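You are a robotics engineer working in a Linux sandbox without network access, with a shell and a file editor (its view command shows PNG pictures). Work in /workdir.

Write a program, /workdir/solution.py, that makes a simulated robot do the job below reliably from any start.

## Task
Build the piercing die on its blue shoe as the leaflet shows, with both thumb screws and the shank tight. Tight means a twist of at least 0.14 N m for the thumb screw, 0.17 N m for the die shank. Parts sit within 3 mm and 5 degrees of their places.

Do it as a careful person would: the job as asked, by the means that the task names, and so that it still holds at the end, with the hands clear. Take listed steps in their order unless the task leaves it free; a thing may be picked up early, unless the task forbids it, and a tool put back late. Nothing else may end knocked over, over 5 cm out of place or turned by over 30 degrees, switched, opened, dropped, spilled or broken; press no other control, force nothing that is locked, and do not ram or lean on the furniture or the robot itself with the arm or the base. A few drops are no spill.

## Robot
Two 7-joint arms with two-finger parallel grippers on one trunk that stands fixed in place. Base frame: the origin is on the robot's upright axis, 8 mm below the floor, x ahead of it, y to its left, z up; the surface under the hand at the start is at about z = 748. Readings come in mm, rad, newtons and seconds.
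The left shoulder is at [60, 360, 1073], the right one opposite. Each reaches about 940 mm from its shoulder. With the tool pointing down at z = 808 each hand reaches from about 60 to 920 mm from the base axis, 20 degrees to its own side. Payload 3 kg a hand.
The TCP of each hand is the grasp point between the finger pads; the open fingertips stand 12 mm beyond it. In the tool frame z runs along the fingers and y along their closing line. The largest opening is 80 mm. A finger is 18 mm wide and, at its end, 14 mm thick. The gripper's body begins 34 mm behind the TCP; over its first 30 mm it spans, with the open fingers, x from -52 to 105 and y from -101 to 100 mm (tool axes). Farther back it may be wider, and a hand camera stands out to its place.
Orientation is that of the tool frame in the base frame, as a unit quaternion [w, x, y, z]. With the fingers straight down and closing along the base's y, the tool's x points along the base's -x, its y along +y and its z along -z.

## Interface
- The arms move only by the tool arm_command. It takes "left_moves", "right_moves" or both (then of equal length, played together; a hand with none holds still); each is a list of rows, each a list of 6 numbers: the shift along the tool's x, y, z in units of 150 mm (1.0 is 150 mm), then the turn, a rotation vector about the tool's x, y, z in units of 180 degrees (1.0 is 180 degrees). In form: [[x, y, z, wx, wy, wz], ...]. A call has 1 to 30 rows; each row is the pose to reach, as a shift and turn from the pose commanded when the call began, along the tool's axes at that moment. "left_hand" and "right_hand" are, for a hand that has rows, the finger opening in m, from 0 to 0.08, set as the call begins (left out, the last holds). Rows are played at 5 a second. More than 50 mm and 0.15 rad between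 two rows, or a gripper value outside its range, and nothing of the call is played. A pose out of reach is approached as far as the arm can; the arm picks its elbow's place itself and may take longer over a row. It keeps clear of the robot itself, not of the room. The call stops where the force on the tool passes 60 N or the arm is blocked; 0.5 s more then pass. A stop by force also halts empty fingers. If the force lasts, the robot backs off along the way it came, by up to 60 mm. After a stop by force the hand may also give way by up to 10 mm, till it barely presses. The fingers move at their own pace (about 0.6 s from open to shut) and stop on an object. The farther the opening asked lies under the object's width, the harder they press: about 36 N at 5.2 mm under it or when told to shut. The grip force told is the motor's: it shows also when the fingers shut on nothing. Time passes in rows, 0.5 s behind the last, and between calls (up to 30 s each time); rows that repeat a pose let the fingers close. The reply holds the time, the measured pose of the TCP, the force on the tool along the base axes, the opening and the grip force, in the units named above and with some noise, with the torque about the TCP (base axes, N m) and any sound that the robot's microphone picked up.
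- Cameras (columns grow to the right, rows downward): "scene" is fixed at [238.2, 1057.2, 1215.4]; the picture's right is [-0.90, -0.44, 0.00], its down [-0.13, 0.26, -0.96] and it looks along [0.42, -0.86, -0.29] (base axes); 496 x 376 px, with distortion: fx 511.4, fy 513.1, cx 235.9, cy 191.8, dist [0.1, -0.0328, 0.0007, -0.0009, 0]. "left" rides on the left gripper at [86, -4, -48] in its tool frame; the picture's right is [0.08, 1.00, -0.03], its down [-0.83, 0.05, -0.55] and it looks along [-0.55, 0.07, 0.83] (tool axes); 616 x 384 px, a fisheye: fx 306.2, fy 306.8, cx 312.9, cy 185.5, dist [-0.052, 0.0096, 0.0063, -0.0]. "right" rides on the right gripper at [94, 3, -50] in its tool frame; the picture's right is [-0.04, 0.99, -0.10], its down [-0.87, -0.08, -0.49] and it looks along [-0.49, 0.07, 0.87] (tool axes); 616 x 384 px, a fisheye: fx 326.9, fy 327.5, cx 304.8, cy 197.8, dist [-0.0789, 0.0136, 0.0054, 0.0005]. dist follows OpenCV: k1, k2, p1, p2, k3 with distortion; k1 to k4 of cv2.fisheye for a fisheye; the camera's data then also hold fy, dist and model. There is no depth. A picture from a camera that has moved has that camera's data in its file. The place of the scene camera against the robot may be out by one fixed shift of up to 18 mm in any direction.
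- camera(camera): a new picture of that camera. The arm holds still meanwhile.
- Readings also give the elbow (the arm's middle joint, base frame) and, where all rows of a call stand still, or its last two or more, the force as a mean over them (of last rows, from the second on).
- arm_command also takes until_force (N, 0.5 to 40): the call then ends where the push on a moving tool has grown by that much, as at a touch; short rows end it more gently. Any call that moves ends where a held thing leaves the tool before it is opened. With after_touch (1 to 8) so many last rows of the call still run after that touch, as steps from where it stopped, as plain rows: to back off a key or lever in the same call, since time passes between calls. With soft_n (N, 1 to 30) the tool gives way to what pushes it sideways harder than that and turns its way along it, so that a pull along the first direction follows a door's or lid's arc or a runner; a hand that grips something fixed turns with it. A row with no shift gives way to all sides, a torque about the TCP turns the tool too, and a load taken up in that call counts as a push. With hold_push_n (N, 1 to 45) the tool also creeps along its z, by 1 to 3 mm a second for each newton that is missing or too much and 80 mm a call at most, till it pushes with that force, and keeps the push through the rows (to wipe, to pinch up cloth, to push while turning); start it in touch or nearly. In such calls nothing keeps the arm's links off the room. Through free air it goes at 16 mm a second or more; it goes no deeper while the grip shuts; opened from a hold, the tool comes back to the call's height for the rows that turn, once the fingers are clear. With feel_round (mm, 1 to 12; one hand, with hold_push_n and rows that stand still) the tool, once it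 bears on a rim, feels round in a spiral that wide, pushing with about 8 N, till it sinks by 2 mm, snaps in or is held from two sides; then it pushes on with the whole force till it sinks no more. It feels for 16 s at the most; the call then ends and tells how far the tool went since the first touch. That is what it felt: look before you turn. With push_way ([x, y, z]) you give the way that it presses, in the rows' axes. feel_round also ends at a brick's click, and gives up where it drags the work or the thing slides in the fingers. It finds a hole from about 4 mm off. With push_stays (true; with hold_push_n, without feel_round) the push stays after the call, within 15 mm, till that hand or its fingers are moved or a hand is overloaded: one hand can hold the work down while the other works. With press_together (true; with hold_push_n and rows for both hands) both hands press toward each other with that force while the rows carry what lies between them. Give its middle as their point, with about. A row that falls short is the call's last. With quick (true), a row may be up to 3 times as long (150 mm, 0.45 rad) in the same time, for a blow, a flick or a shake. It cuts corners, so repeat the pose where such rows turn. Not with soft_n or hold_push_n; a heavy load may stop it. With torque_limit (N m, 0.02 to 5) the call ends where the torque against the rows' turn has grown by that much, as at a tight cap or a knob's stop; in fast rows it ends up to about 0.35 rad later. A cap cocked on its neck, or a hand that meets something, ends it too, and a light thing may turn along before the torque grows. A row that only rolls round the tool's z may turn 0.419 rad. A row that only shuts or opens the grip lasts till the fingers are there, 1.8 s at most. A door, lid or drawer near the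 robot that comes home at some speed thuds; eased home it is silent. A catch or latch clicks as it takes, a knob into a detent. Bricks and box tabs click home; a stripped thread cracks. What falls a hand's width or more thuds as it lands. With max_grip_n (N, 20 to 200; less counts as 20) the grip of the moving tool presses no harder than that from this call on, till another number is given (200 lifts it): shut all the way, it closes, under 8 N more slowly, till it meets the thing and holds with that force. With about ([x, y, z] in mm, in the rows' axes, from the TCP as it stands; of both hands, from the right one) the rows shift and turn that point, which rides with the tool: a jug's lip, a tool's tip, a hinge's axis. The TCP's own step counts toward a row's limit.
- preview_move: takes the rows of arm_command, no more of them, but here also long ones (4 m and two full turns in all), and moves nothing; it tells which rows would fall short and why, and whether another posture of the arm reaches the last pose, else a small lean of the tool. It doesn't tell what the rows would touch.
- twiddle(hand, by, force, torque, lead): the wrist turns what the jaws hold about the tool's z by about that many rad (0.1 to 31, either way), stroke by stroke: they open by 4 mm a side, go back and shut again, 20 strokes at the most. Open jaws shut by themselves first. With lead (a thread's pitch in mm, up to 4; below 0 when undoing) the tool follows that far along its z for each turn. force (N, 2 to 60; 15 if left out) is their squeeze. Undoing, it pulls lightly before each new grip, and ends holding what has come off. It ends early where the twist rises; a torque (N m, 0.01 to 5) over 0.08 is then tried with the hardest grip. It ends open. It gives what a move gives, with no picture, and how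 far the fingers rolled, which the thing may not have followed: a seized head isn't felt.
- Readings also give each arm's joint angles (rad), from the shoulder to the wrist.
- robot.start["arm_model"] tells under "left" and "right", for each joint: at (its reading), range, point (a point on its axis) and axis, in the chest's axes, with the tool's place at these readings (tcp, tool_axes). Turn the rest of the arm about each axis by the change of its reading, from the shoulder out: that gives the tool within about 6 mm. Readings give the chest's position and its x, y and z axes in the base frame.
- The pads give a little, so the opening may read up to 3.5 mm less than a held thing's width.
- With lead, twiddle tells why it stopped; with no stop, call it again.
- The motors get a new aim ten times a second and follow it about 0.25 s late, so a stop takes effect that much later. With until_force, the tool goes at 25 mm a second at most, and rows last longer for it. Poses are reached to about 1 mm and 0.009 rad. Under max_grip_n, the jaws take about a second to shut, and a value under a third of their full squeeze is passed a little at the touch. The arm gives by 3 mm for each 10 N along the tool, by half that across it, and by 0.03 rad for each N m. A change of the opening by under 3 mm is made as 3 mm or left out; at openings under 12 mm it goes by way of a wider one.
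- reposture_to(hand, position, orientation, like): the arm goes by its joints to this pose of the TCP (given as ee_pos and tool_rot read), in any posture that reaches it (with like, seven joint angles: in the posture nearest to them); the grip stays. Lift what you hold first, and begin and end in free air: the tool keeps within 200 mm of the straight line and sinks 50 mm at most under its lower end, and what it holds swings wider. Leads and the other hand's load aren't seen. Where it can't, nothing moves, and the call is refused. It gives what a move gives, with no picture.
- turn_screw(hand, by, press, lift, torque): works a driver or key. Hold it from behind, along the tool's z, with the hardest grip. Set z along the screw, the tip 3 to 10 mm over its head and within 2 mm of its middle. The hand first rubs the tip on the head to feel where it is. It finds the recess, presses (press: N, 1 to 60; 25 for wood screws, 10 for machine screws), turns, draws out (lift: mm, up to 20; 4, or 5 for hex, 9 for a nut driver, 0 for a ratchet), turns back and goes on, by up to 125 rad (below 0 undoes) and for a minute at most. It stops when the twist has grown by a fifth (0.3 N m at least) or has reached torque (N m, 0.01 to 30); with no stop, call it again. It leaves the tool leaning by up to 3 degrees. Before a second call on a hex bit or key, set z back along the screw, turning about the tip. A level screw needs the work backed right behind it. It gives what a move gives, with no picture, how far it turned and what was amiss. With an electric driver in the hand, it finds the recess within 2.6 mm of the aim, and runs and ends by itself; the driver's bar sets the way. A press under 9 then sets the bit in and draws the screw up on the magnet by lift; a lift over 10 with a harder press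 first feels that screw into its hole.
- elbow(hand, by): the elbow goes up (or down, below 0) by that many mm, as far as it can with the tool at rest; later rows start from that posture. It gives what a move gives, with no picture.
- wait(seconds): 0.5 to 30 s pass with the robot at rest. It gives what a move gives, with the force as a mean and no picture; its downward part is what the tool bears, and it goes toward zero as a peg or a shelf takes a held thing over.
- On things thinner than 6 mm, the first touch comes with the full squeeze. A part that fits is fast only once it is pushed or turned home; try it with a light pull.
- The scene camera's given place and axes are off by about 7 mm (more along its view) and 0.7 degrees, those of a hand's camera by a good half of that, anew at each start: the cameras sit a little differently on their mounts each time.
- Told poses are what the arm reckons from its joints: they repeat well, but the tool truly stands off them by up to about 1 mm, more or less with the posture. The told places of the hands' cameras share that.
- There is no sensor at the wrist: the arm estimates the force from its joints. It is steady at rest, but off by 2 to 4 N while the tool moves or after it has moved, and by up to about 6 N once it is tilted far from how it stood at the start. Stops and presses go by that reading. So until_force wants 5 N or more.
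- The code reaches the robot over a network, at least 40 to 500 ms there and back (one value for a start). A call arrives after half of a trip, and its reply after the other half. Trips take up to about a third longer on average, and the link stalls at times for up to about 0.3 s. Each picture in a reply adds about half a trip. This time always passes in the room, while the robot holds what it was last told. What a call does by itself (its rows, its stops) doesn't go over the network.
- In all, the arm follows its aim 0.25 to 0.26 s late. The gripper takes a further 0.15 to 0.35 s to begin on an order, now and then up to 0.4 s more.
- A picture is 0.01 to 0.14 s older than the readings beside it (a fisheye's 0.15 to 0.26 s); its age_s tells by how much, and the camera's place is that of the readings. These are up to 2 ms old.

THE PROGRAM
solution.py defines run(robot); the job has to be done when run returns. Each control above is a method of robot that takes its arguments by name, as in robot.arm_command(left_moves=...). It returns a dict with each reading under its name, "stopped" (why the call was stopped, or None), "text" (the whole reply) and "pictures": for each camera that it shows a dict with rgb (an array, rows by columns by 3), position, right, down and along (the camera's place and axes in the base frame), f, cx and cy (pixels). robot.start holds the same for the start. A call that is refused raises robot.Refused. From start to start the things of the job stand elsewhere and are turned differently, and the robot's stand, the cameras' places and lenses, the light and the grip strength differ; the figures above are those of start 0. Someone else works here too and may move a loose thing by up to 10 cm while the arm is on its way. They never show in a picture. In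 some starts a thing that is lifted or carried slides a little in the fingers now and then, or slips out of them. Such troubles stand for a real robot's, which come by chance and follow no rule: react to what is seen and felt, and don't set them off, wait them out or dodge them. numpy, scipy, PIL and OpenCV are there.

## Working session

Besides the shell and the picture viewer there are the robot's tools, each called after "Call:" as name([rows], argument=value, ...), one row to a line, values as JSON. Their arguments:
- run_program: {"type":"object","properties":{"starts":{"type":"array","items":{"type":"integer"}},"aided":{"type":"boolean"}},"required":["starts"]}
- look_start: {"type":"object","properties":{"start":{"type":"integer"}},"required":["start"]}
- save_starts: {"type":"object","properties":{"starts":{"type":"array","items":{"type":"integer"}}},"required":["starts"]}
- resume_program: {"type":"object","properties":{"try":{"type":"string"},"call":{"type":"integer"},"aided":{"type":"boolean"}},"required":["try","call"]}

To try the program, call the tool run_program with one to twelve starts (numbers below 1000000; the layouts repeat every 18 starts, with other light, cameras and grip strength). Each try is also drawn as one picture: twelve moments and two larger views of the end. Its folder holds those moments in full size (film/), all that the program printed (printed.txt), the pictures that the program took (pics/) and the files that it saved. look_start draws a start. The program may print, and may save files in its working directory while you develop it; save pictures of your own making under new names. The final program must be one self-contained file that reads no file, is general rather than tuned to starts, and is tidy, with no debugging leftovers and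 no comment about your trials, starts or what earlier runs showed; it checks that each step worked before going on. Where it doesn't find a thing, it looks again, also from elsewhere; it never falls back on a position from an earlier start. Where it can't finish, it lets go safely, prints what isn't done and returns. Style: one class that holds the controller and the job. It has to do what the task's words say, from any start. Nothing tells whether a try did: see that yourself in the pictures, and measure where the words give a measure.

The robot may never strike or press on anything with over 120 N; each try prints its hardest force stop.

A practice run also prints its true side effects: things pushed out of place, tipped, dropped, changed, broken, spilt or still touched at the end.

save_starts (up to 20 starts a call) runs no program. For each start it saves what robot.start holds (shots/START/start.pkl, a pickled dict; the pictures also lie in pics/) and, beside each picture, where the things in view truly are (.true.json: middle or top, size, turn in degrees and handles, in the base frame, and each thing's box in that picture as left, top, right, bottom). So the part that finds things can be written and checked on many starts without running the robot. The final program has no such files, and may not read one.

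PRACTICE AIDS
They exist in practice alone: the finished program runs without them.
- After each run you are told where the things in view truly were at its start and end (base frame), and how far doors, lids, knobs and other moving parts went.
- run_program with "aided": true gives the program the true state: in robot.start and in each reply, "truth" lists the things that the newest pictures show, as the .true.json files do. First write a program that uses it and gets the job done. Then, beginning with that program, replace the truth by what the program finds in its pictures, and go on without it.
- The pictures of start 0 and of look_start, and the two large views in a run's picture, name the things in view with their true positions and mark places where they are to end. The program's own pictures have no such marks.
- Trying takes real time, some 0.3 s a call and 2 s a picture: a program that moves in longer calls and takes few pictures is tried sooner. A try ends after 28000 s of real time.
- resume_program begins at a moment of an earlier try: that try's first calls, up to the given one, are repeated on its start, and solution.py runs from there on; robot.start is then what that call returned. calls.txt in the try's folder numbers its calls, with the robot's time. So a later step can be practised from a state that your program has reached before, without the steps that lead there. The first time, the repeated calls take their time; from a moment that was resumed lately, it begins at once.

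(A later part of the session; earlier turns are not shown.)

Call:
run_program(starts=[192,193,194,195,196,197,180,182,183,186,187,190], aided=true)

```text
start 192: the program ran to its end; ended at 547 s after 313 calls; force stops 0; side effects: none; picture: runs/020_start192/film.png
truly, at the start (base frame, mm): dowel pin middle [765.0, 153.0, 757.0], turned -63.0 degrees; guide post middle [821.0, 178.0, 795.0], turned 150.0 degrees; dowel pin middle [746.0, 63.0, 757.0], turned -94.0 degrees; guide post middle [809.0, 125.0, 795.0], turned -140.0 degrees; die plate middle [566.0, -219.0, 741.0], turned -5.0 degrees; die button middle [639.0, -166.0, 741.0], turned -108.0 degrees; die button middle [837.0, -59.0, 741.0], turned -150.0 degrees; stripper plate middle [513.0, -537.0, 739.0], turned -158.0 degrees; lift spring middle [534.0, -134.0, 765.0], turned -97.0 degrees; lift spring middle [594.0, -129.0, 765.0], turned -33.0 degrees; punch plate middle [774.0, -365.0, 740.0], turned 19.0 degrees; headed punch middle [756.0, 108.0, 760.0], turned -161.0 degrees; headed punch middle [775.0, 198.0, 760.0], turned -177.0 degrees; top plate middle [627.0, -429.0, 739.0], turned 71.0 degrees; stop pin middle [582.0, 24.0, 752.0], turned -120.0 degrees; thumb screw middle [707.0, 297.0, 744.0], turned -82.0 degrees
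truly, at the end (base frame, mm): dowel pin middle [765.0, 153.0, 757.0], turned -63.0 degrees; guide post middle [821.0, 178.0, 795.0], turned 150.0 degrees; dowel pin middle [746.0, 63.0, 757.0], turned -94.0 degrees; guide post middle [809.0, 125.0, 795.0], turned -140.0 degrees; die plate middle [566.0, -219.0, 741.0], turned -5.0 degrees; die button middle [639.0, -166.0, 741.0], turned -108.0 degrees; die button middle [837.0, -59.0, 741.0], turned -150.0 degrees; stripper plate middle [513.0, -537.0, 739.0], turned -158.0 degrees; lift spring middle [534.0, -134.0, 765.0], turned -97.0 degrees; lift spring middle [594.0, -129.0, 765.0], turned -33.0 degrees; punch plate middle [774.0, -365.0, 740.0], turned 19.0 degrees; headed punch middle [756.0, 108.0, 760.0], turned -161.0 degrees; headed punch middle [775.0, 198.0, 760.0], turned -177.0 degrees; top plate middle [627.0, -429.0, 739.0], turned 71.0 degrees; stop pin middle [582.0, 24.0, 752.0], turned -120.0 degrees; thumb screw middle [707.0, 297.0, 744.0], turned -82.0 degrees
Stopped: the stripper is not found. Not done: dowel, dowel, die plate, button, button, stop pin, stripper, screw, screw, post, post, spring, spring, punch plate, punch, punch, top plate, shank

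start 193: the program ran to its end; ended at 1483 s after 766 calls; force stops 0; side effects: pd screw0 on the floor; picture: runs/020_start193/film.png
truly, at the start (base frame, mm): dowel pin middle [831.0, 212.0, 770.0], turned -53.0 degrees; guide post middle [860.0, 174.0, 805.0], turned 46.0 degrees; dowel pin middle [802.0, 179.0, 770.0], turned 113.0 degrees; guide post middle [827.0, 136.0, 805.0], turned -76.0 degrees; die plate middle [597.0, -459.0, 754.0], turned -107.0 degrees; die button middle [656.0, 171.0, 754.0], turned 39.0 degrees; die button middle [881.0, -34.0, 754.0], turned 6.0 degrees; stripper plate middle [613.0, -237.0, 752.0], turned 1.0 degrees; lift spring middle [614.0, 16.0, 777.0], turned -3.0 degrees; lift spring middle [673.0, -22.0, 777.0], turned 115.0 degrees; punch plate middle [707.0, -432.0, 753.0], turned -65.0 degrees; headed punch middle [774.0, 146.0, 772.0], turned -95.0 degrees; headed punch middle [745.0, 113.0, 772.0], turned 146.0 degrees; top plate middle [733.0, -333.0, 752.0], turned -26.0 degrees; stop pin middle [683.0, -220.0, 764.0], turned 147.0 degrees; thumb screw middle [670.0, -106.0, 757.0], turned 94.0 degrees
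truly, at the end (base frame, mm): guide post middle [860.0, 174.0, 805.0], turned 46.0 degrees; guide post middle [827.0, 136.0, 805.0], turned -76.0 degrees; die plate middle [618.0, -135.0, 777.0], turned -100.0 degrees; stripper plate middle [618.0, -135.0, 789.0], turned 80.0 degrees; lift spring middle [614.0, 16.0, 777.0], turned -3.0 degrees; lift spring middle [673.0, -22.0, 777.0], turned 115.0 degrees; punch plate middle [707.0, -432.0, 753.0], turned -65.0 degrees; headed punch middle [774.0, 146.0, 772.0], turned -95.0 degrees; headed punch middle [745.0, 113.0, 772.0], turned 146.0 degrees; top plate middle [733.0, -333.0, 752.0], turned -26.0 degrees; stop pin middle [654.0, -142.0, 776.0], turned -133.0 degrees; thumb screw middle [458.0, 149.0, 14.0], turned -26.0 degrees; thumb screw middle [637.0, -111.0, 787.0], turned 44.0 degrees; die shank middle [891.0, -186.0, 758.0], turned -19.0 degrees
Stopped: the screw does not get tight. Not done: screw, post, post, spring, spring, punch plate, punch, punch, top plate, shank

start 194: the program ran to its end; ended at 2174 s after 1206 calls; force stops 0; side effects: pd post0 on the floor; picture: runs/020_start194/film.png
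truly, at the start (base frame, mm): dowel pin middle [689.0, 193.0, 767.0], turned -11.0 degrees; guide post middle [726.0, 276.0, 803.0], turned 30.0 degrees; dowel pin middle [684.0, 236.0, 767.0], turned -167.0 degrees; guide post middle [732.0, 225.0, 803.0], turned 171.0 degrees; die plate middle [593.0, -121.0, 752.0], turned -127.0 degrees; die button middle [595.0, -195.0, 752.0], turned -173.0 degrees; die button middle [538.0, 40.0, 752.0], turned -1.0 degrees; stripper plate middle [596.0, -333.0, 750.0], turned -53.0 degrees; lift spring middle [841.0, 23.0, 774.0], turned 132.0 degrees; lift spring middle [777.0, -378.0, 774.0], turned -178.0 degrees; punch plate middle [706.0, -269.0, 751.0], turned -78.0 degrees; headed punch middle [679.0, 280.0, 769.0], turned 101.0 degrees; headed punch middle [695.0, 150.0, 769.0], turned 35.0 degrees; top plate middle [855.0, -255.0, 750.0], turned 28.0 degrees; stop pin middle [851.0, 235.0, 762.0], turned -25.0 degrees; thumb screw middle [566.0, 152.0, 755.0], turned -106.0 degrees
truly, at the end (base frame, mm): dowel pin middle [679.0, 17.0, 775.0], turned -18.0 degrees; guide post middle [597.0, -175.0, 12.0], turned -92.0 degrees; dowel pin middle [708.0, -36.0, 775.0], turned 175.0 degrees; guide post middle [732.0, 225.0, 803.0], turned 171.0 degrees; die plate middle [694.0, -9.0, 774.0], turned -90.0 degrees; stripper plate middle [694.0, -9.0, 787.0], turned -90.0 degrees; lift spring middle [841.0, 23.0, 774.0], turned 132.0 degrees; lift spring middle [777.0, -378.0, 774.0], turned -178.0 degrees; punch plate middle [706.0, -269.0, 751.0], turned -78.0 degrees; headed punch middle [695.0, 150.0, 769.0], turned 35.0 degrees; top plate middle [855.0, -255.0, 750.0], turned 28.0 degrees; stop pin middle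 [730.0, -10.0, 773.0], turned 25.0 degrees; thumb screw middle [709.0, 17.0, 784.0], turned 130.0 degrees; thumb screw middle [679.0, -36.0, 784.0], turned -135.0 degrees; die shank middle [817.0, 385.0, 756.0], turned 135.0 degrees
Stopped: the post is not found. Not done: post, post, spring, spring, punch plate, punch, punch, top plate, shank

start 195: the program ran to its end; ended at 2124 s after 994 calls; force stops 0; side effects: none; picture: runs/020_start195/film.png
truly, at the start (base frame, mm): dowel pin middle [645.0, 248.0, 766.0], turned -122.0 degrees; guide post middle [658.0, 378.0, 802.0], turned 44.0 degrees; dowel pin middle [622.0, 333.0, 766.0], turned -111.0 degrees; guide post middle [672.0, 329.0, 802.0], turned -35.0 degrees; die plate middle [704.0, -93.0, 751.0], turned -86.0 degrees; die button middle [551.0, 180.0, 751.0], turned -100.0 degrees; die button middle [542.0, 124.0, 751.0], turned -60.0 degrees; stripper plate middle [721.0, -286.0, 748.0], turned 155.0 degrees; lift spring middle [670.0, 194.0, 773.0], turned 85.0 degrees; lift spring middle [884.0, 189.0, 773.0], turned -25.0 degrees; punch plate middle [885.0, -71.0, 750.0], turned 35.0 degrees; headed punch middle [633.0, 291.0, 768.0], turned 116.0 degrees; headed punch middle [611.0, 375.0, 768.0], turned -109.0 degrees; top plate middle [810.0, -241.0, 749.0], turned -57.0 degrees; stop pin middle [810.0, 235.0, 761.0], turned -118.0 degrees; thumb screw middle [798.0, 457.0, 753.0], turned 111.0 degrees
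truly, at the end (base frame, mm): guide post middle [727.0, 162.0, 802.0], turned 22.0 degrees; guide post middle [825.0, 108.0, 802.0], turned -62.0 degrees; die plate middle [775.0, 135.0, 773.0], turned -28.0 degrees; stripper plate middle [775.0, 136.0, 785.0], turned 152.0 degrees; lift spring middle [727.0, 163.0, 795.0], turned 76.0 degrees; lift spring middle [825.0, 108.0, 795.0], turned -55.0 degrees; punch plate middle [777.0, 135.0, 832.0], turned 150.0 degrees; headed punch middle [784.0, 130.0, 817.0], turned 111.0 degrees; headed punch middle [769.0, 139.0, 817.0], turned -124.0 degrees; top plate middle [777.0, 134.0, 844.0], turned -31.0 degrees; thumb screw middle [792.0, 110.0, 783.0], turned -40.0 degrees; thumb screw middle [758.0, 161.0, 783.0], turned -124.0 degrees; die shank middle [777.0, 135.0, 860.0], turned 152.0 degrees; drilled pin board middle [655.0, 319.0, 754.0], turned -75.0 degrees

start 196: the program did not end by itself; ended at 276 s after 167 calls; force stops 0; side effects: none; picture: runs/020_start196/film.png
truly, at the start (base frame, mm): dowel pin middle [642.0, 395.0, 769.0], turned 173.0 degrees; guide post middle [690.0, 394.0, 805.0], turned 26.0 degrees; dowel pin middle [658.0, 308.0, 769.0], turned -130.0 degrees; guide post middle [700.0, 343.0, 805.0], turned 152.0 degrees; die plate middle [669.0, -138.0, 753.0], turned 159.0 degrees; die button middle [647.0, -184.0, 753.0], turned -91.0 degrees; die button middle [646.0, -31.0, 753.0], turned -78.0 degrees; stripper plate middle [618.0, 106.0, 751.0], turned -78.0 degrees; lift spring middle [895.0, 214.0, 776.0], turned 18.0 degrees; lift spring middle [757.0, -285.0, 776.0], turned -123.0 degrees; punch plate middle [801.0, -172.0, 752.0],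 turned -74.0 degrees; headed punch middle [650.0, 351.0, 771.0], turned -129.0 degrees; headed punch middle [667.0, 264.0, 771.0], turned -97.0 degrees; top plate middle [860.0, -119.0, 751.0], turned -82.0 degrees; stop pin middle [734.0, 223.0, 763.0], turned -14.0 degrees; thumb screw middle [705.0, 115.0, 756.0], turned -92.0 degrees
truly, at the end (base frame, mm): dowel pin middle [642.0, 395.0, 769.0], turned 173.0 degrees; guide post middle [690.0, 394.0, 805.0], turned 26.0 degrees; dowel pin middle [658.0, 308.0, 769.0], turned -130.0 degrees; guide post middle [700.0, 343.0, 805.0], turned 152.0 degrees; die plate middle [669.0, -138.0, 753.0], turned 159.0 degrees; die button middle [647.0, -184.0, 753.0], turned -91.0 degrees; die button middle [646.0, -31.0, 753.0], turned -78.0 degrees; stripper plate middle [591.0, 99.0, 751.0], turned -90.0 degrees; lift spring middle [895.0, 214.0, 776.0], turned 18.0 degrees; lift spring middle [757.0, -285.0, 776.0], turned -123.0 degrees; punch plate middle [801.0, -172.0, 752.0], turned -74.0 degrees; headed punch middle [650.0, 351.0, 771.0], turned -129.0 degrees; headed punch middle [667.0, 264.0, 771.0], turned -97.0 degrees; top plate middle [860.0, -119.0, 751.0], turned -82.0 degrees; stop pin middle [734.0, 223.0, 763.0], turned -14.0 degrees; thumb screw middle [605.0, 12.0, 756.0], turned 91.0 degrees

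start 197: the program ran to its end; ended at 2123 s after 1164 calls; force stops 21, the hardest at 60 N; side effects: pd shoe was pushed out of place; picture: runs/020_start197/film.png
truly, at the start (base frame, mm): dowel pin middle [743.0, 277.0, 768.0], turned -1.0 degrees; guide post middle [783.0, 250.0, 805.0], turned 130.0 degrees; dowel pin middle [725.0, 235.0, 768.0], turned -90.0 degrees; guide post middle [763.0, 201.0, 805.0], turned -130.0 degrees; die plate middle [851.0, 327.0, 752.0], turned 51.0 degrees; die button middle [592.0, 180.0, 752.0], turned 40.0 degrees; die button middle [594.0, 147.0, 752.0], turned 7.0 degrees; stripper plate middle [615.0, -245.0, 750.0], turned 50.0 degrees; lift spring middle [602.0, 92.0, 775.0], turned 76.0 degrees; lift spring middle [609.0, 251.0, 775.0], turned -141.0 degrees; punch plate middle [692.0, -300.0, 751.0], turned 69.0 degrees; headed punch middle [708.0, 193.0, 770.0], turned 134.0 degrees; headed punch middle [691.0, 152.0, 770.0], turned -157.0 degrees; top plate middle [839.0, -263.0, 750.0], turned -73.0 degrees; stop pin middle [620.0, 50.0, 763.0], turned 120.0 degrees; thumb screw middle [614.0, -151.0, 755.0], turned -152.0 degrees
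truly, at the end (base frame, mm): dowel pin middle [743.0, 277.0, 768.0], turned 3.0 degrees; guide post middle [784.0, 250.0, 805.0], turned 130.0 degrees; dowel pin middle [726.0, 235.0, 768.0], turned -90.0 degrees; guide post middle [764.0, 201.0, 805.0], turned -130.0 degrees; die plate middle [851.0, 327.0, 752.0], turned 51.0 degrees; die button middle [592.0, 180.0, 752.0], turned 40.0 degrees; die button middle [594.0, 147.0, 752.0], turned 7.0 degrees; stripper plate middle [615.0, -245.0, 750.0], turned 50.0 degrees; lift spring middle [602.0, 92.0, 775.0], turned 76.0 degrees; lift spring middle [609.0, 251.0, 775.0], turned -141.0 degrees; punch plate middle [692.0, -300.0, 751.0], turned 69.0 degrees; headed punch middle [709.0, 194.0, 770.0], turned 134.0 degrees; headed punch middle [691.0, 152.0, 770.0], turned -158.0 degrees; top plate middle [839.0, -263.0, 750.0], turned -73.0 degrees; stop pin middle [620.0, 50.0, 763.0], turned 120.0 degrees; thumb screw middle [562.0, -223.0, 755.0], turned -45.0 degrees
Stopped: the dowel is not found. Not done: dowel, dowel, die plate, button, button, stop pin, stripper, screw, screw, post, post, spring, spring, punch plate, punch, punch, top plate, shank

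start 180: the program did not end by itself; ended at 110 s after 70 calls; force stops 0; side effects: none; picture: runs/020_start180/film.png
truly, at the start (base frame, mm): dowel pin middle [738.0, 199.0, 772.0], turned -171.0 degrees; guide post middle [807.0, 316.0, 809.0], turned 147.0 degrees; dowel pin middle [746.0, 244.0, 772.0], turned -152.0 degrees; guide post middle [798.0, 264.0, 809.0], turned -67.0 degrees; die plate middle [765.0, -383.0, 756.0], turned 19.0 degrees; die button middle [591.0, 262.0, 756.0], turned 75.0 degrees; die button middle [659.0, -210.0, 756.0], turned 114.0 degrees; stripper plate middle [680.0, -314.0, 753.0], turned -49.0 degrees; lift spring middle [661.0, -137.0, 779.0], turned 36.0 degrees; lift spring middle [633.0, 18.0, 779.0], turned 92.0 degrees; punch plate middle [807.0, -238.0, 755.0], turned -106.0 degrees; headed punch middle [753.0, 289.0, 774.0], turned -10.0 degrees; headed punch middle [760.0, 333.0, 774.0], turned -140.0 degrees; top plate middle [920.0, -243.0, 754.0], turned -133.0 degrees; stop pin middle [698.0, 68.0, 766.0], turned -39.0 degrees; thumb screw middle [645.0, 90.0, 758.0], turned 150.0 degrees
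truly, at the end (base frame, mm): dowel pin middle [738.0, 199.0, 772.0], turned -171.0 degrees; guide post middle [807.0, 316.0, 809.0], turned 147.0 degrees; dowel pin middle [746.0, 244.0, 772.0], turned -152.0 degrees; guide post middle [798.0, 264.0, 809.0], turned -67.0 degrees; die plate middle [765.0, -383.0, 756.0], turned 19.0 degrees; die button middle [591.0, 262.0, 756.0], turned 75.0 degrees; die button middle [659.0, -210.0, 756.0], turned 114.0 degrees; stripper plate middle [680.0, -314.0, 753.0], turned -49.0 degrees; lift spring middle [661.0, -137.0, 779.0], turned 36.0 degrees; lift spring middle [633.0, 18.0, 779.0], turned 92.0 degrees; punch plate middle [807.0, -238.0, 755.0], turned -106.0 degrees; headed punch middle [753.0, 289.0, 774.0], turned -10.0 degrees; headed punch middle [760.0, 333.0, 774.0], turned -140.0 degrees; top plate middle [920.0, -243.0, 754.0], turned -133.0 degrees; stop pin middle [698.0, 68.0, 766.0], turned -39.0 degrees; thumb screw middle [645.0, 90.0, 758.0], turned 150.0 degrees

start 182: the program ran to its end; ended at 1859 s after 918 calls; force stops 0; side effects: none; picture: runs/020_start182/film.png
truly, at the start (base frame, mm): dowel pin middle [638.0, 388.0, 765.0], turned -166.0 degrees; guide post middle [685.0, 384.0, 802.0], turned 88.0 degrees; dowel pin middle [643.0, 344.0, 765.0], turned -133.0 degrees; guide post middle [692.0, 333.0, 802.0], turned 129.0 degrees; die plate middle [635.0, 105.0, 750.0], turned -150.0 degrees; die button middle [566.0, 37.0, 750.0], turned -37.0 degrees; die button middle [844.0, 113.0, 750.0], turned -160.0 degrees; stripper plate middle [631.0, -175.0, 748.0], turned 27.0 degrees; lift spring middle [775.0, -230.0, 772.0], turned 148.0 degrees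; lift spring middle [730.0, -303.0, 772.0], turned -172.0 degrees; punch plate middle [847.0, -113.0, 749.0], turned 109.0 degrees; headed punch middle [648.0, 300.0, 768.0], turned -102.0 degrees; headed punch middle [654.0, 256.0, 768.0], turned 123.0 degrees; top plate middle [735.0, -119.0, 748.0], turned 117.0 degrees; stop pin middle [847.0, 255.0, 760.0], turned -57.0 degrees; thumb screw middle [609.0, 173.0, 753.0], turned -167.0 degrees
truly, at the end (base frame, mm): dowel pin middle [781.0, 50.0, 773.0], turned 121.0 degrees; guide post middle [753.0, 131.0, 802.0], turned 65.0 degrees; guide post middle [770.0, 19.0, 802.0], turned 101.0 degrees; die plate middle [762.0, 75.0, 772.0], turned -81.0 degrees; stripper plate middle [762.0, 75.0, 785.0], turned 99.0 degrees; lift spring middle [770.0, 19.0, 795.0], turned 157.0 degrees; lift spring middle [752.0, 131.0, 795.0], turned -142.0 degrees; punch plate middle [762.0, 75.0, 832.0], turned 99.0 degrees; headed punch middle [760.0, 84.0, 817.0], turned 109.0 degrees; top plate middle [762.0, 75.0, 844.0], turned 99.0 degrees; stop pin middle [797.0, 80.0, 772.0], turned -58.0 degrees; thumb screw middle [751.0, 45.0, 783.0], turned -38.0 degrees; thumb screw middle [772.0, 104.0, 783.0], turned -66.0 degrees; die shank middle [762.0, 75.0, 860.0], turned -64.0 degrees; drilled pin board middle [674.0, 326.0, 754.0], turned -83.0 degrees

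start 183: the program did not end by itself; ended at 91 s after 70 calls; force stops 0; side effects: none; picture: runs/020_start183/film.png
truly, at the start (base frame, mm): dowel pin middle [724.0, 238.0, 773.0], turned 41.0 degrees; guide post middle [768.0, 219.0, 809.0], turned 32.0 degrees; dowel pin middle [715.0, 195.0, 773.0], turned 64.0 degrees; guide post middle [757.0, 168.0, 809.0], turned -56.0 degrees; die plate middle [626.0, -261.0, 757.0], turned -125.0 degrees; die button middle [597.0, 51.0, 757.0], turned -37.0 degrees; die button middle [712.0, -232.0, 757.0], turned -109.0 degrees; stripper plate middle [478.0, -424.0, 755.0], turned -99.0 degrees; lift spring middle [572.0, -21.0, 780.0], turned -81.0 degrees; lift spring middle [655.0, -45.0, 780.0], turned 48.0 degrees; punch plate middle [750.0, -373.0, 756.0], turned 75.0 degrees; headed punch middle [705.0, 151.0, 775.0], turned -174.0 degrees; headed punch middle [696.0, 108.0, 775.0], turned -88.0 degrees; top plate middle [591.0, -477.0, 755.0], turned 103.0 degrees; stop pin middle [538.0, -139.0, 767.0], turned -93.0 degrees; thumb screw middle [658.0, -148.0, 760.0], turned -132.0 degrees
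truly, at the end (base frame, mm): dowel pin middle [724.0, 238.0, 773.0], turned 41.0 degrees; guide post middle [768.0, 219.0, 809.0], turned 32.0 degrees; dowel pin middle [715.0, 195.0, 773.0], turned 64.0 degrees; guide post middle [757.0, 168.0, 809.0], turned -56.0 degrees; die plate middle [626.0, -261.0, 757.0], turned -125.0 degrees; die button middle [597.0, 51.0, 757.0], turned -37.0 degrees; die button middle [712.0, -232.0, 757.0], turned -109.0 degrees; stripper plate middle [478.0, -424.0, 755.0], turned -99.0 degrees; lift spring middle [572.0, -21.0, 780.0], turned -81.0 degrees; lift spring middle [655.0, -45.0, 780.0], turned 48.0 degrees; punch plate middle [750.0, -373.0, 756.0], turned 75.0 degrees; headed punch middle [705.0, 151.0, 775.0], turned -174.0 degrees; headed punch middle [696.0, 108.0, 775.0], turned -88.0 degrees; top plate middle [591.0, -477.0, 755.0], turned 103.0 degrees; stop pin middle [538.0, -139.0, 767.0], turned -93.0 degrees; thumb screw middle [658.0, -148.0, 760.0], turned -132.0 degrees

start 186: the program ran to its end; ended at 1916 s after 967 calls; force stops 0; side effects: none; picture: runs/020_start186/film.png
truly, at the start (base frame, mm): dowel pin middle [645.0, 462.0, 769.0], turned 171.0 degrees; guide post middle [694.0, 452.0, 806.0], turned 60.0 degrees; dowel pin middle [646.0, 323.0, 769.0], turned 75.0 degrees; guide post middle [695.0, 398.0, 806.0], turned 93.0 degrees; die plate middle [672.0, 108.0, 752.0], turned 92.0 degrees; die button middle [487.0, 510.0, 752.0], turned 82.0 degrees; die button middle [641.0, -39.0, 752.0], turned 143.0 degrees; stripper plate middle [692.0, -126.0, 750.0], turned 55.0 degrees; lift spring middle [612.0, 49.0, 776.0], turned -26.0 degrees; lift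 spring middle [521.0, 279.0, 776.0], turned 4.0 degrees; punch plate middle [853.0, -87.0, 751.0], turned -101.0 degrees; headed punch middle [646.0, 369.0, 771.0], turned 76.0 degrees; headed punch middle [645.0, 416.0, 771.0], turned -102.0 degrees; top plate middle [821.0, -249.0, 750.0], turned 14.0 degrees; stop pin middle [565.0, 236.0, 763.0], turned -1.0 degrees; thumb screw middle [830.0, 338.0, 755.0], turned -93.0 degrees
truly, at the end (base frame, mm): guide post middle [792.0, 52.0, 806.0], turned 48.0 degrees; dowel pin middle [783.0, 139.0, 777.0], turned 111.0 degrees; guide post middle [800.0, 169.0, 806.0], turned 90.0 degrees; die plate middle [796.0, 110.0, 776.0], turned 86.0 degrees; stripper plate middle [797.0, 110.0, 789.0], turned 87.0 degrees; lift spring middle [792.0, 51.0, 800.0], turned -38.0 degrees; lift spring middle [799.0, 170.0, 800.0], turned 12.0 degrees; punch plate middle [796.0, 110.0, 838.0], turned -94.0 degrees; headed punch middle [795.0, 101.0, 822.0], turned 62.0 degrees; headed punch middle [797.0, 120.0, 822.0], turned -116.0 degrees; top plate middle [796.0, 111.0, 851.0], turned 86.0 degrees; thumb screw middle [779.0, 83.0, 787.0], turned -74.0 degrees; thumb screw middle [814.0, 138.0, 787.0], turned -85.0 degrees; die shank middle [796.0, 110.0, 868.0], turned 117.0 degrees; drilled pin board middle [675.0, 393.0, 756.0], turned -89.0 degrees

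start 187: the program ran to its end; ended at 1237 s after 901 calls; force stops 0; side effects: none; picture: runs/020_start187/film.png
truly, at the start (base frame, mm): dowel pin middle [733.0, 287.0, 756.0], turned 121.0 degrees; guide post middle [782.0, 292.0, 792.0], turned -47.0 degrees; dowel pin middle [760.0, 201.0, 756.0], turned -173.0 degrees; guide post middle [797.0, 242.0, 792.0], turned 77.0 degrees; die plate middle [596.0, -363.0, 740.0], turned -124.0 degrees; die button middle [625.0, 225.0, 740.0], turned -44.0 degrees; die button middle [643.0, -166.0, 740.0], turned 128.0 degrees; stripper plate middle [651.0, -13.0, 738.0], turned -60.0 degrees; lift spring middle [569.0, -288.0, 763.0], turned 18.0 degrees; lift spring middle [581.0, -146.0, 763.0], turned 168.0 degrees; punch plate middle [849.0, -302.0, 739.0], turned 93.0 degrees; headed punch middle [773.0, 159.0, 758.0], turned 22.0 degrees; headed punch middle [747.0, 244.0, 758.0], turned -102.0 degrees; top plate middle [730.0, -329.0, 738.0], turned -51.0 degrees; stop pin middle [610.0, -88.0, 751.0], turned -53.0 degrees; thumb screw middle [563.0, 292.0, 743.0], turned 48.0 degrees
truly, at the end (base frame, mm): guide post middle [782.0, 292.0, 792.0], turned -47.0 degrees; guide post middle [797.0, 242.0, 792.0], turned 77.0 degrees; die plate middle [663.0, -18.0, 763.0], turned -41.0 degrees; stripper plate middle [663.0, -18.0, 776.0], turned -41.0 degrees; lift spring middle [569.0, -288.0, 763.0], turned 18.0 degrees; lift spring middle [581.0, -146.0, 763.0], turned 168.0 degrees; punch plate middle [849.0, -302.0, 739.0], turned 93.0 degrees; headed punch middle [773.0, 159.0, 758.0], turned 22.0 degrees; headed punch middle [747.0, 244.0, 758.0], turned -102.0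 degrees; top plate middle [730.0, -329.0, 738.0], turned -51.0 degrees; stop pin middle [688.0, 10.0, 762.0], turned -74.0 degrees; thumb screw middle [563.0, 292.0, 743.0], turned 48.0 degrees; thumb screw middle [890.0, 255.0, 743.0], turned 104.0 degrees; die shank middle [786.0, -155.0, 744.0], turned -14.0 degrees
Stopped: the screw is not found. Not done: screw, screw, post, post, spring, spring, punch plate, punch, punch, top plate, shank

start 190: the program did not end by itself; ended at 94 s after 69 calls; force stops 0; side effects: none; picture: runs/020_start190/film.png
truly, at the start (base frame, mm): dowel pin middle [820.0, 189.0, 768.0], turned -56.0 degrees; guide post middle [856.0, 157.0, 805.0], turned -32.0 degrees; dowel pin middle [797.0, 151.0, 768.0], turned -164.0 degrees; guide post middle [830.0, 112.0, 805.0], turned 36.0 degrees; die plate middle [555.0, -431.0, 753.0], turned 43.0 degrees; die button middle [535.0, -267.0, 753.0], turned -2.0 degrees; die button middle [662.0, -151.0, 753.0], turned 142.0 degrees; stripper plate middle [744.0, -330.0, 750.0], turned 137.0 degrees; lift spring middle [610.0, -1.0, 776.0], turned 64.0 degrees; lift spring middle [639.0, -37.0, 776.0], turned 52.0 degrees; punch plate middle [621.0, -330.0, 752.0], turned -50.0 degrees; headed punch middle [775.0, 112.0, 771.0], turned -160.0 degrees; headed punch middle [752.0, 73.0, 771.0], turned 96.0 degrees; top plate middle [802.0, -450.0, 751.0], turned 4.0 degrees; stop pin middle [549.0, -135.0, 763.0], turned -90.0 degrees; thumb screw middle [696.0, -74.0, 756.0], turned 71.0 degrees
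truly, at the end (base frame, mm): dowel pin middle [820.0, 189.0, 768.0], turned -56.0 degrees; guide post middle [856.0, 157.0, 805.0], turned -32.0 degrees; guide post middle [830.0, 112.0, 805.0], turned 36.0 degrees; die plate middle [555.0, -431.0, 753.0], turned 43.0 degrees; die button middle [535.0, -267.0, 753.0], turned -2.0 degrees; die button middle [662.0, -151.0, 753.0], turned 142.0 degrees; stripper plate middle [744.0, -330.0, 750.0], turned 137.0 degrees; lift spring middle [610.0, -1.0, 776.0], turned 64.0 degrees; lift spring middle [639.0, -37.0, 776.0], turned 52.0 degrees; punch plate middle [621.0, -330.0, 752.0], turned -50.0 degrees; headed punch middle [775.0, 112.0, 771.0], turned -160.0 degrees; headed punch middle [752.0, 73.0, 771.0], turned 96.0 degrees; top plate middle [802.0, -450.0, 751.0], turned 4.0 degrees; stop pin middle [549.0, -135.0, 763.0], turned -90.0 degrees; thumb screw middle [696.0, -74.0, 756.0], turned 71.0 degrees; thumb screw middle [665.0, 117.0, 756.0], turned 59.0 degrees
```

```bash
cd /workdir; free -m; for s in 196 180 183 190; do cat runs/020_start$s/printed.txt | tail -3; tail -1 runs/020_start$s/log.txt | cut -c1-150; done; tail -1 runs/020_start195/log.txt; grep -c . tmp/d1.txt; grep "FAIL\|SWEEP\|Error" tmp/d1.txt; ps aux | grep -c dry.py; cat /sys/fs/cgroup/memory.events 2>/dev/null
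```

```text
               total        used        free      shared  buff/cache   available
Mem:            3983         351        3274          13         588        3632
Swap:              0           0           0
[167 t276 r361] CHECKPOINT dowel
[70 t110 r168] site shoe [-110.   20.    0.] 13.141 [718.34  15.06 771.02]
[70 t91 r120] site shoe [-140.   80.    0.] 15.104 [657.63 -76.8  772.82]
[69 t94 r162] site shoe [-90.  70.   0.] 12.484 [671.77 -83.22 768.63]
[993 t2118 r3065] BACK [23.59  5.64  0.  ] 13.825
40
16 36 r-spring r-spring r-shank(end) r-stripper drag-shoe:170 r-screw(end) FAIL no hand gets at the screw
25 34 r-die plate r-button r-screw(end) drag-shoe:178 r-shank(end) FAIL the shoe is not back in its place
27 17 r-stripper r-screw(end) drag-shoe:148 FAIL no hand gets at the screw
29 91 r-stripper drag-shoe:178 FAIL no grip brings the button to its seat
36 17 r-die plate r-shank(end) r-stripper drag-shoe:149 FAIL no hand gets at the screw
1
```

```bash
cd /workdir; for d in runs/020_*; do echo == $d; grep "FAILURE\|UNREACH\|Error" $d/log.txt | sed 's/ r[0-9]*\]/]/; s/  */ /g' | cut -c1-110 | uniq -f2 | head -9; done
```

```text
== runs/020_start180
[32 t47] UNREACHED right [809.68 -86.56 887.78] [ 0.5 0. -0.87] [0.87 0. 0.5 ] 625.251 1.900
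[33 t47] UNREACHED right [725.88 -88.17 887.78] [ 0.38 -0.32 -0.87] [ 0.66 -0.56 0.5 ] 590.824 1.087
[34 t47] UNREACHED right [830.87 17.29 887.78] [ 0.47 -0.17 -0.87] [ 0.81 -0.3 0.5 ] 707.109 1.386
[36 t47] UNREACHED right [780.66 -56.26 896.37] [ 0. 0. -1.] [ 0.94 -0.34 0. ] 694.727 1.608
[37 t47] UNREACHED right [ 786.04 -192.74 888.08] [ 0.47 -0.17 -0.87] [ 0.81 -0.3 0.5 ] 581.152 1.622
[38 t47] UNREACHED right [765.36 -10.52 896.37] [ 0. 0. -1.] [ 0.5 -0.87 0. ] 699.856 0.849
[40 t47] UNREACHED right [720.92 44.46 887.99] [ 0.25 -0.43 -0.87] [ 0.43 -0.75 0.5 ] 696.632 0.645
[41 t47] UNREACHED right [ 762.06 -148.37 950.94] [-0.2 0.17 -0.97] [ 0.74 -0.62 -0.26] 683.100 1.385
[42 t47] UNREACHED right [807.1 19.47 887.99] [ 0.47 0.17 -0.87] [0.81 0.3 0.5 ] 660.692 2.197
== runs/020_start182
[54 t80] UNREACHED left [763.41 85.75 885.06] [-0.25 -0.43 -0.87] [-0.43 -0.75 0.5 ] 690.292 2.104
[874 t1781] UNREACHED left [608.91 49.37 799.26] [ 0.38 0.06 -0.92] [-0.91 -0.15 -0.38] 497.967 1.632
[874 t1781] FAILURE the shoe is not back in its place
== runs/020_start183
[32 t36] UNREACHED right [ 780.05 -279.65 915.17] [-0.26 0. -0.97] [ 0.97 -0. -0.26] 695.782 2.247
[52 t71] UNREACHED left [696.06 -87.32 900.04] [-0.13 -0.22 -0.97] [-0.48 -0.84 0.26] 687.216 2.384
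[56 t75] UNREACHED left [756.93 -46.67 936.23] [ 0.24 0.09 -0.97] [-0.91 -0.33 -0.26] 688.597 1.715
[60 t79] UNREACHED left [783.95 -1.95 897.52] [ 0.24 -0.09 -0.97] [-0.91 0.33 -0.26] 671.143 0.910
[61 t79] UNREACHED left [707.08 -78.82 897.52] [ 0.24 -0.09 -0.97] [-0.91 0.33 -0.26] 644.798 1.056
[62 t79] UNREACHED left [ 678.95 -183.82 897.52] [ 0.24 -0.09 -0.97] [-0.91 0.33 -0.26] 688.789 1.191
[64 t79] UNREACHED left [693.51 -21.46 895.4 ] [-0.24 -0.09 -0.97] [-0.91 -0.33 0.26] 688.682 1.645
== runs/020_start186
[32 t39] UNREACHED right [830.6 31.95 915.25] [ 0.47 0.17 -0.87] [0.81 0.3 0.5 ] 685.996 2.201
[58 t85] UNREACHED left [748.39 155.38 889.48] [-0.25 -0.43 -0.87] [-0.43 -0.75 0.5 ] 662.684 2.029
[68 t101] UNREACHED left [688.39 75.04 877.11] [-0.01 0.26 -0.97] [-0.03 0.97 0.26] 628.332 -0.274
[69 t101] UNREACHED left [633.09 71.75 860.85] [ 0.31 0.39 -0.87] [0.53 0.68 0.5 ] 542.461 -0.790
[265 t440] FAILURE the button is no longer where it was
[431 t708] UNREACHED left [650. 227.85 786.58] [ 0. 0.34 -0.94] [-0. 0.94 0.34] 542.744 -0.426
[432 t708] UNREACHED left [650. 230.88 785.37] [ 0. -0.17 -0.98] [ 0. 0.98 -0.17] 516.627 -0.656
[433 t708] UNREACHED left [650. 227.85 786.58] [ 0. 0.34 -0.94] [-0. 0.94 0.34] 542.744 -0.426
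[434 t708] UNREACHED left [650. 230.88 785.37] [ 0. -0.17 -0.98] [ 0. 0.98 -0.17] 516.627 -0.656
== runs/020_start187
[44 t58] UNREACHED right [789.61 -64.16 904.51] [-0.09 0.49 -0.87] [-0.15 0.85 0.5 ] 684.408 -2.432
[55 t80] UNREACHED left [785.05 72.91 898.23] [ 0.13 0.22 -0.97] [-0.48 -0.84 -0.26] 686.059 2.272
[65 t95] UNREACHED left [752.93 23.49 874.71] [ 0. 0. -1.] [1. 0. 0.] 682.239 -1.904
[417 t658] FAILURE the screw is no longer where it was
[566 t842] FAILURE the screw is not found
[731 t1035] FAILURE the screw is no longer where it was
[898 t1232] FAILURE the screw is not found
== runs/020_start190
[32 t40] UNREACHED right [795.07 -83.76 915.43] [ 0.47 -0.17 -0.87] [ 0.81 -0.3 0.5 ] 627.538 1.494
[33 t40] UNREACHED right [ 775.28 -182.36 896.99] [ 0.24 -0.09 -0.97] [ 0.91 -0.33 0.26] 607.245 1.709
[43 t55] UNREACHED right [ 847.19 -208.1 914.74] [ 0.09 0.49 -0.87] [0.15 0.85 0.5 ] 683.724 -2.577
[60 t85] UNREACHED left [696.81 -90.28 905.36] [ 0.2 0.17 -0.97] [-0.74 -0.62 -0.26] 680.825 2.162
[61 t85] UNREACHED left [695.83 61.43 912.9 ] [-0.38 -0.32 -0.87] [-0.66 -0.56 0.5 ] 668.421 1.871
[62 t85] UNREACHED left [714.19 -59.22 912.9 ] [-0.25 -0.43 -0.87] [-0.43 -0.75 0.5 ] 691.720 2.293
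== runs/020_start192
[51 t76] UNREACHED left [682.12 -88.45 898.2 ] [-0.2 -0.17 -0.97] [-0.74 -0.62 0.26] 694.711 2.060
[75 t114] FAILURE the shoe is not seen clearly
[310 t536] FAILURE the stripper is not found
== runs/020_start193
[32 t45] UNREACHED right [ 802.42 -197.62 902.87] [ 0.24 -0.09 -0.97] [ 0.91 -0.33 0.26] 629.353 1.742
[53 t87] UNREACHED left [691.95 -38.56 890.99] [ 0. 0. -1.] [-0.94 -0.34 0. ] 659.715 1.698
[54 t87] UNREACHED left [742.09 54.58 900.16] [-0.2 -0.17 -0.97] [-0.74 -0.62 0.26] 686.047 1.866
[61 t100] UNREACHED left [712.72 -23.05 912.39] [-0.2 -0.17 -0.97] [ 0.74 0.62 -0.26] 690.640 -1.167
[62 t100] UNREACHED left [ 650.45 -105.32 887.49] [ 0. 0. -1.] [0.77 0.64 0. ] 664.239 -0.990
[66 t105] UNREACHED left [678.78 -80.61 919.94] [ 0.38 0.32 -0.87] [0.66 0.56 0.5 ] 653.048 -0.906
[154 t309] UNREACHED right [ 807.44 -465.4 787.12] [ 0.34 0. -0.94] [-0.94 0. -0.34] 614.059 -0.612
[155 t309] UNREACHED right [ 811.5 -465.4 790.08] [-0.17 0. -0.98] [-0.98 0. 0.17] 710.693 -0.652
[156 t309] UNREACHED right [ 807.44 -465.4 787.12] [ 0.34 0. -0.94] [-0.94 0. -0.34] 614.059 -0.612
== runs/020_start194
[31 t39] UNREACHED right [797.51 -69.01 890.62] [ 0. 0. -1.] [-0.94 0.34 0. ] 705.245 -1.510
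[47 t62] UNREACHED right [ 715.45 -201.24 917.25] [-0.25 0.43 -0.87] [-0.43 0.75 0.5 ] 625.942 -1.996
[48 t62] UNREACHED right [740.45 -79.99 917.25] [-0.25 0.43 -0.87] [-0.43 0.75 0.5 ] 670.400 -2.135
[59 t84] UNREACHED left [762.52 33.79 895.67] [-0.13 -0.22 -0.97] [-0.48 -0.84 0.26] 693.477 2.213
[60 t84] UNREACHED left [706.7 32.39 913.41] [ 0.2 0.17 -0.97] [-0.74 -0.62 -0.26] 618.689 2.020
[530 t1166] FAILURE the post slipped out of the fingers
[626 t1304] UNREACHED left [819.56 580.04 888.8 ] [ 0.13 -0.22 -0.97] [ 0.48 -0.84 0.26] 691.853 2.530
[697 t1407] FAILURE the post is not found
[875 t1663] UNREACHED right [559.15 85.71 915.12] [ 0.38 -0.32 -0.87] [ 0.66 -0.56 0.5 ] 574.883 0.791
== runs/020_start195
[32 t38] UNREACHED right [776.2 102.61 916.16] [ 0.5 -0. -0.87] [ 0.87 -0. 0.5 ] 687.225 1.649
[42 t52] UNREACHED right [777.91 -7.69 917.01] [-0.09 0.49 -0.87] [-0.15 0.85 0.5 ] 689.788 -2.504
[60 t84] UNREACHED left [791.25 101.44 916.78] [-0.09 -0.49 -0.87] [-0.15 -0.85 0.5 ] 677.729 2.399
[61 t84] UNREACHED left [822.61 207.23 898.92] [-0.04 -0.25 -0.97] [-0.17 -0.95 0.26] 690.874 2.321
[65 t88] UNREACHED left [787.36 165.08 911.23] [ 0.13 0.22 -0.97] [-0.48 -0.84 -0.26] 654.018 2.159
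[69 t91] UNREACHED left [710.59 189.53 914. ] [ 0.09 -0.49 -0.87] [ 0.15 -0.85 0.5 ] 549.198 2.619
[989 t2112] UNREACHED right [692.89 116.5 853.88] [ 0.48 -0.15 -0.87] [ 0.82 -0.27 0.5 ] 654.939 1.197
== runs/020_start196
[38 t44] UNREACHED right [759.51 45.29 912.91] [-0.09 0.49 -0.87] [-0.15 0.85 0.5 ] 691.480 -2.565
[59 t77] UNREACHED left [754.85 92.82 920.5 ] [-0.25 -0.43 -0.87] [-0.43 -0.75 0.5 ] 681.193 2.122
== runs/020_start197
[32 t50] UNREACHED right [814.73 -80.99 893.7 ] [ 0.24 -0.09 -0.97] [ 0.91 -0.33 0.26] 678.385 1.595
[33 t50] UNREACHED right [ 741.92 -168.09 893.7 ] [ 0.24 -0.09 -0.97] [ 0.91 -0.33 0.26] 579.670 1.674
[59 t113] UNREACHED left [732.72 -96.03 898.48] [ 0.2 -0.17 -0.97] [ 0.74 -0.62 0.26] 674.338 -2.470
[309 t606] FAILURE the shoe does not slide
[594 t1111] FAILURE the dowel slipped out of the fingers
[730 t1349] FAILURE the dowel is not found
```

```bash
cd /workdir; f(){ grep "^$2 preview" runs/020_start$1/trace.txt | sed 's/(1 is at the shoulder)//; s/; another.*//; s/hand would fall short//' | cut -c1-200; }; for n in 32 33 36 38 41; do f 180 $n; done; f 186 68; f 186 69; f 186 431; f 193 154; f 182 874; f 195 989; cat runs/020_*/trace.txt | grep "fall short" | sed 's/.*(row [0-9]*: //; s/; short.*//; s/(1 is.*//' | sort | uniq -c | sort -rn | head; grep -B3 "^431 prev" runs/020_start186/trace.txt | cut -c1-200; grep -B3 "^32 prev" runs/020_start180/trace.txt | cut -c1-200
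```

```text
32 preview_move {'right_moves': 12}  right : row 9, 10, 11, 12 (row 9: joint 7 at its end ; short by 1.0 mm and 1.885 rad
33 preview_move {'right_moves': 10}  right : row 9, 10 (row 9: joint 7 at its end ; short by 1.0 mm and 1.693 rad
36 preview_move {'right_moves': 11}  right : row 9, 10, 11 (row 9: joint 7 at its end ; short by 1.0 mm and 2.042 rad
38 preview_move {'right_moves': 9}  right : row 9 (row 9: joint 7 at its end ; short by 1.0 mm and 2.217 rad
41 preview_move {'right_moves': 11}  right : row 10, 11 (row 10: joint 7 at its end ; short by 3.0 mm and 1.85 rad
68 preview_move {'left_moves': 10}  left : row 9, 10 (row 9: joint 7 at its end ; short by 6.0 mm and 2.251 rad
69 preview_move {'left_moves': 12}  left : row 9, 10, 11, 12 (row 9: joint 7 at its end ; short by 7.0 mm and 2.025 rad
431 preview_move {'left_moves': 12}  left : row 10, 11, 12 (row 10: joint 5, 6 at its end ; short by 1.0 mm and 0.855 rad
154 preview_move {'right_moves': 10}  right : row 10 (row 10: joint 5, 6 at its end ; short by 10.0 mm and 2.025 rad
874 preview_move {'left_moves': 10}  left : row 9, 10 (row 9: joint 7 at its end ; short by 2.0 mm and 1.047 rad
     54 joint 7 at its end 
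     34 joint 5, 6 at its end 
     10 the arm is stretched
      4 joint 2, 7 at its end 
      1 joint 1 at its end 
428 arm_command {'left_moves': 4, 'until_force': 10} t704.3 [629.3, 206.0, 761.1] F[-0.2, 2.9, 1.6] M[-0.04, 0.12, -0.04] gap 58.9 0.0 q7 0.763 
429 arm_command {'left_moves': 1, 'left_hand': 0.0} t706.2 [629.3, 206.1, 761.1] F[-0.2, 2.9, 1.7] M[-0.03, 0.13, -0.05] gap 48.3 47.2 q7 0.761 
430 arm_command {'left_moves': 6} t708.1 [628.8, 206.3, 796.9] F[-0.2, 1.4, -2.7] M[-0.17, -0.15, -0.05] gap 48.3 47.3 q7 0.869 
431 preview_move {'left_moves': 12}  left hand would fall short: row 10, 11, 12 (row 10: joint 5, 6 at its end (1 is at the shoulder); short by 1.0 mm and 0.855 rad; another posture of the arm reaches
29 preview_move {'right_moves': 8}  every row is in reach
30 arm_command {'right_moves': 18} t46.9 [786.1, -84.0, 888.9] F[0.6, 0.2, 0.0] M[-0.1, 0.03, 0.21] gap 80.0 0.1 q7 1.386 
31 camera {'camera': 'right'}  taken
32 preview_move {'right_moves': 12}  right hand would fall short: row 9, 10, 11, 12 (row 9: joint 7 at its end (1 is at the shoulder); short by 1.0 mm and 1.885 rad; another posture of the arm reaches
```

```bash
cd /workdir; cat > lgr <<'EOF'
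#!/bin/sh
# lgr run_start from to [exclude] : log lines between two call numbers
awk -v a=$2 -v b=$3 '{n=substr($1,2)+0; if(n>=a&&n<=b) print}' /workdir/runs/$1/log.txt | grep -v " cand \|stage\|UNREACH${4:+\\|$4}" | sed 's/ r[0-9]*\]/]/; s/  */ /g; s/np.float64//g; s/\([0-9]\.[0-9][0-9]\)[0-9]*/\1/g' | cut -c1-${W:-170}
EOF
chmod +x lgr; grep -n "CHECKPOINT screw" runs/020_start193/log.txt; n=$(grep "CHECKPOINT screw" runs/020_start193/log.txt | tail -1 | sed 's/\[\([0-9]*\) .*/\1/'); ./lgr 020_start193 $n $((n+75)) "slab\|confirm" | head -24; ./lgr 020_start194 515 532 slab; awk '$1>=524 && $1<=531' runs/020_start194/trace.txt | cut -c1-210
```

```text
397:[515 t915 r1073] CHECKPOINT screw
427:[566 t1134 r1419] CHECKPOINT screw
[566 t1134] SEATED screw 0.93 [-0.32 -1.34 0.1 ] []
[566 t1134] CHECKPOINT screw
[573 t1146] found screw 0.44 [ 747.28 -559.02 757.66] 0.00
[573 t1146] plan screw right 2.37 [-2.74 0. 3.57] [ 0.43 -0.43 -0.79] [ 0.61 0.51 -0.61]
[580 t1158] grip 18.90 20.50 [-2.12 0. 3.54] [ 1.6 -0.3 2. ]
[583 t1163] FAILURE the screw slipped out of the fingers
[625 t1218] found screw 0.53 [ 629.29 -584.8 756.06] 0.00
[631 t1229] found screw 0.30 [ 629.92 -583.53 756.29] 0.00
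[631 t1229] FAILURE the screw is no longer where it was
[639 t1239] found screw 0.27 [ 629.36 -582.85 756.2 ] 0.00
[516 t1146] confirm post 0.90 [0.68 0.94] [726.61 275.83 857.55] [ 0.23 0.97 -0.28]
[516 t1146] plan post left 0.45 [ 0. 0. -7.5] [ 0. 0. -1.] [ 0. 0. -1.]
[519 t1149] confirm post 0.88 [0.68 0.93 0.84] [726.61 275.81 857.56] [-0. -0.02 0.01]
[524 t1157] grip 14.70 14.83 [ 0.4 0. -7.96] [-1.2 0.5 -1. ]
[530 t1166] FAILURE the post slipped out of the fingers
524 arm_command {'left_moves': 1, 'left_hand': 0.0} t1156.6 [726.9, 275.5, 849.7] F[-1.2, 0.5, -1.0] M[-0.05, -0.11, 0.2] gap 14.7 45.1 q7 -0.567 
525 arm_command {'left_moves': 6} t1158.4 [726.8, 275.6, 885.0] F[-2.5, 1.6, -6.1] M[-0.1, -0.31, -0.08] gap 14.7 45.1 q7 -0.586 
526 preview_move {'left_moves': 7}  every row is in reach
527 arm_command {'left_moves': 17} t1163.0 [736.0, 37.0, 919.7] F[-0.5, 0.1, -2.6] M[-0.06, -0.15, 0.21] gap 14.7 45.2 q7 -0.651 
528 camera {'camera': 'left'}  taken
529 preview_move {'left_moves': 9}  every row is in reach
530 arm_command {'left_moves': 12} t1166.1 [592.8, -94.3, 897.2] F[-0.8, -0.6, -0.1] M[0.04, -0.17, 0.1] gap 0.0 34.2 q7 -0.264 stopped in row 9 (left hand): the held thing left the tool; the commanded pose is 
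531 arm_command {'left_moves': 4} t1167.6 [593.1, -94.2, 937.4] F[-1.0, 1.1, -4.1] M[-0.02, -0.1, -0.08] gap 0.0 33.8 q7 -0.283 heard: thud, thud, thud
```

```bash
cd /workdir; awk '$1>=581 && $1<=584' runs/020_start193/trace.txt | cut -c1-170; ./lgr 020_start193 639 690 "slab" | head -22; grep -n "heard" runs/020_start193/trace.txt | sed 's/F\[.*heard/heard/' | cut -c1-140; echo; ./lgr 020_start197 150 320 "slab\|confirm\|found" | grep "site\|drag\|located" | head -14
```

```text
581 arm_command {'right_moves': 6} t1159.9 [747.0, -558.7, 798.3] F[2.0, 0.8, -0.3] M[-0.06, -0.19, -0.17] gap 18.9 41.8 q7 -1.461 
582 preview_move {'right_moves': 8}  every row is in reach
583 arm_command {'right_moves': 18} t1162.6 [663.4, -377.0, 838.8] F[1.7, -0.4, -0.4] M[0.08, -0.17, -0.11] gap 0.0 30.6 q7 -1.648 stopped in row 8 (right hand): the held
584 arm_command {'right_moves': 4} t1164.2 [663.1, -376.7, 878.5] F[0.4, -1.7, -1.7] M[0.05, -0.3, 0.01] gap 0.0 30.2 q7 -1.77 
[639 t1239] found screw 0.27 [ 629.36 -582.85 756.2 ] 0.00
[645 t1247] FAILURE the screw is no longer where it was
[653 t1257] found screw 0.30 [ 629.36 -583.21 755.92] 0.00
[659 t1265] found screw 0.28 [ 629.56 -583.52 756.11] 0.00
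[659 t1265] confirm screw 0.53 [0.64 0.43] [ 629.3 -583.59 756.16] [-0.26 -0.07 0.05]
[659 t1265] plan screw right 2.15 [-5.3 0. 3.18] [-0.1 0.7 -0.71] [ 0.54 0.45 -0.71]
[662 t1269] confirm screw 0.56 [0.59 0.4 0.68] [ 628.9 -583.84 756.27] [-0.4 -0.25 0.12]
[667 t1278] grip 19.10 20.50 [-5.55 0. 3.39] [-0.8 -1.3 1.9]
[677 t1295] in hand screw 0.73 114 [-0.14 0.07 -0.38] [-0.01 -0.04 0.01] foot [-0.16 0.08 -0.36]
[679 t1299] touch screw left 29.79 of 30.75 [ 0.22 0.85 29.8 ] [ 1.3 -1.2 0.6]
[680 t1303] wrung 12 [ 0.3 -0.75 29.45] [ 2.6 0.2 12.1]
[681 t1320] felt [ 1.1 1.47 29.72] [-0.7 -2.4 9.4]
[682 t1324] wrung 20 [ 1.07 1.03 29.41] [ 3. -2.6 19.1]
[683 t1341] felt [ 1.88 1.75 29.53] [0.3 2. 9.3]
[684 t1345] wrung 30 [-0.93 0.48 3.08] [ 0.7 -1.1 7.9]
[688 t1350] SEATED screw 0.41 [-0.75 -0.31 -0.04] []
701:701 twiddle {'hand': 'right', 'lead': np.float64(0.9319985547941594), 'by': 31, 'force': 20, 'torque': 0.1} t1392.7 [598.6, -159.6, 811.

[175 t354] located shoe [-0.22 -0.41 -0.48] 0.09
[175 t354] drag right [812.15 -56.98 789.1 ] [ 0.15 0.09 -0.98] [-89.86 -5.08 0. ] 32
[189 t384] located shoe [-15.45 -3.09 -0.04] 1.13
[189 t384] drag right [798.27 -60.75 788.41] [ 0.08 0.03 -1. ] [-89.92 -3.79 0. ] 45
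[203 t413] located shoe [-59.84 -4.79 -0.17] 1.46
[203 t413] drag right [730.99 -68.26 787.5 ] [ 0. 0. -1.] [-89.99 -1.62 0. ] 45
[217 t442] located shoe [-61.62 -2.75 0.12] -3.55
[217 t442] drag right [669.37 -71.01 787.62] [ 0. 0. -1.] [-35.87 1.14 0. ] 45
[230 t465] located shoe [-0.08 -0.1 0.21] -0.08
[230 t465] drag right [669.3 -71.1 787.83] [ 0. 0. -1.] [-35.8 1.25 0. ] 45
[244 t492] located shoe [-16.66 -1.17 -0.07] 0.10
[244 t492] drag right [652.63 -72.27 787.76] [ 0. 0. -1.] [-19.1 2.74 0. ] 45
[257 t515] located shoe [-0.18 -0.08 -0.01] -0.02
[257 t515] drag right [652.45 -72.35 787.75] [ 0. 0. -1.] [-18.92 2.84 0. ] 45
```

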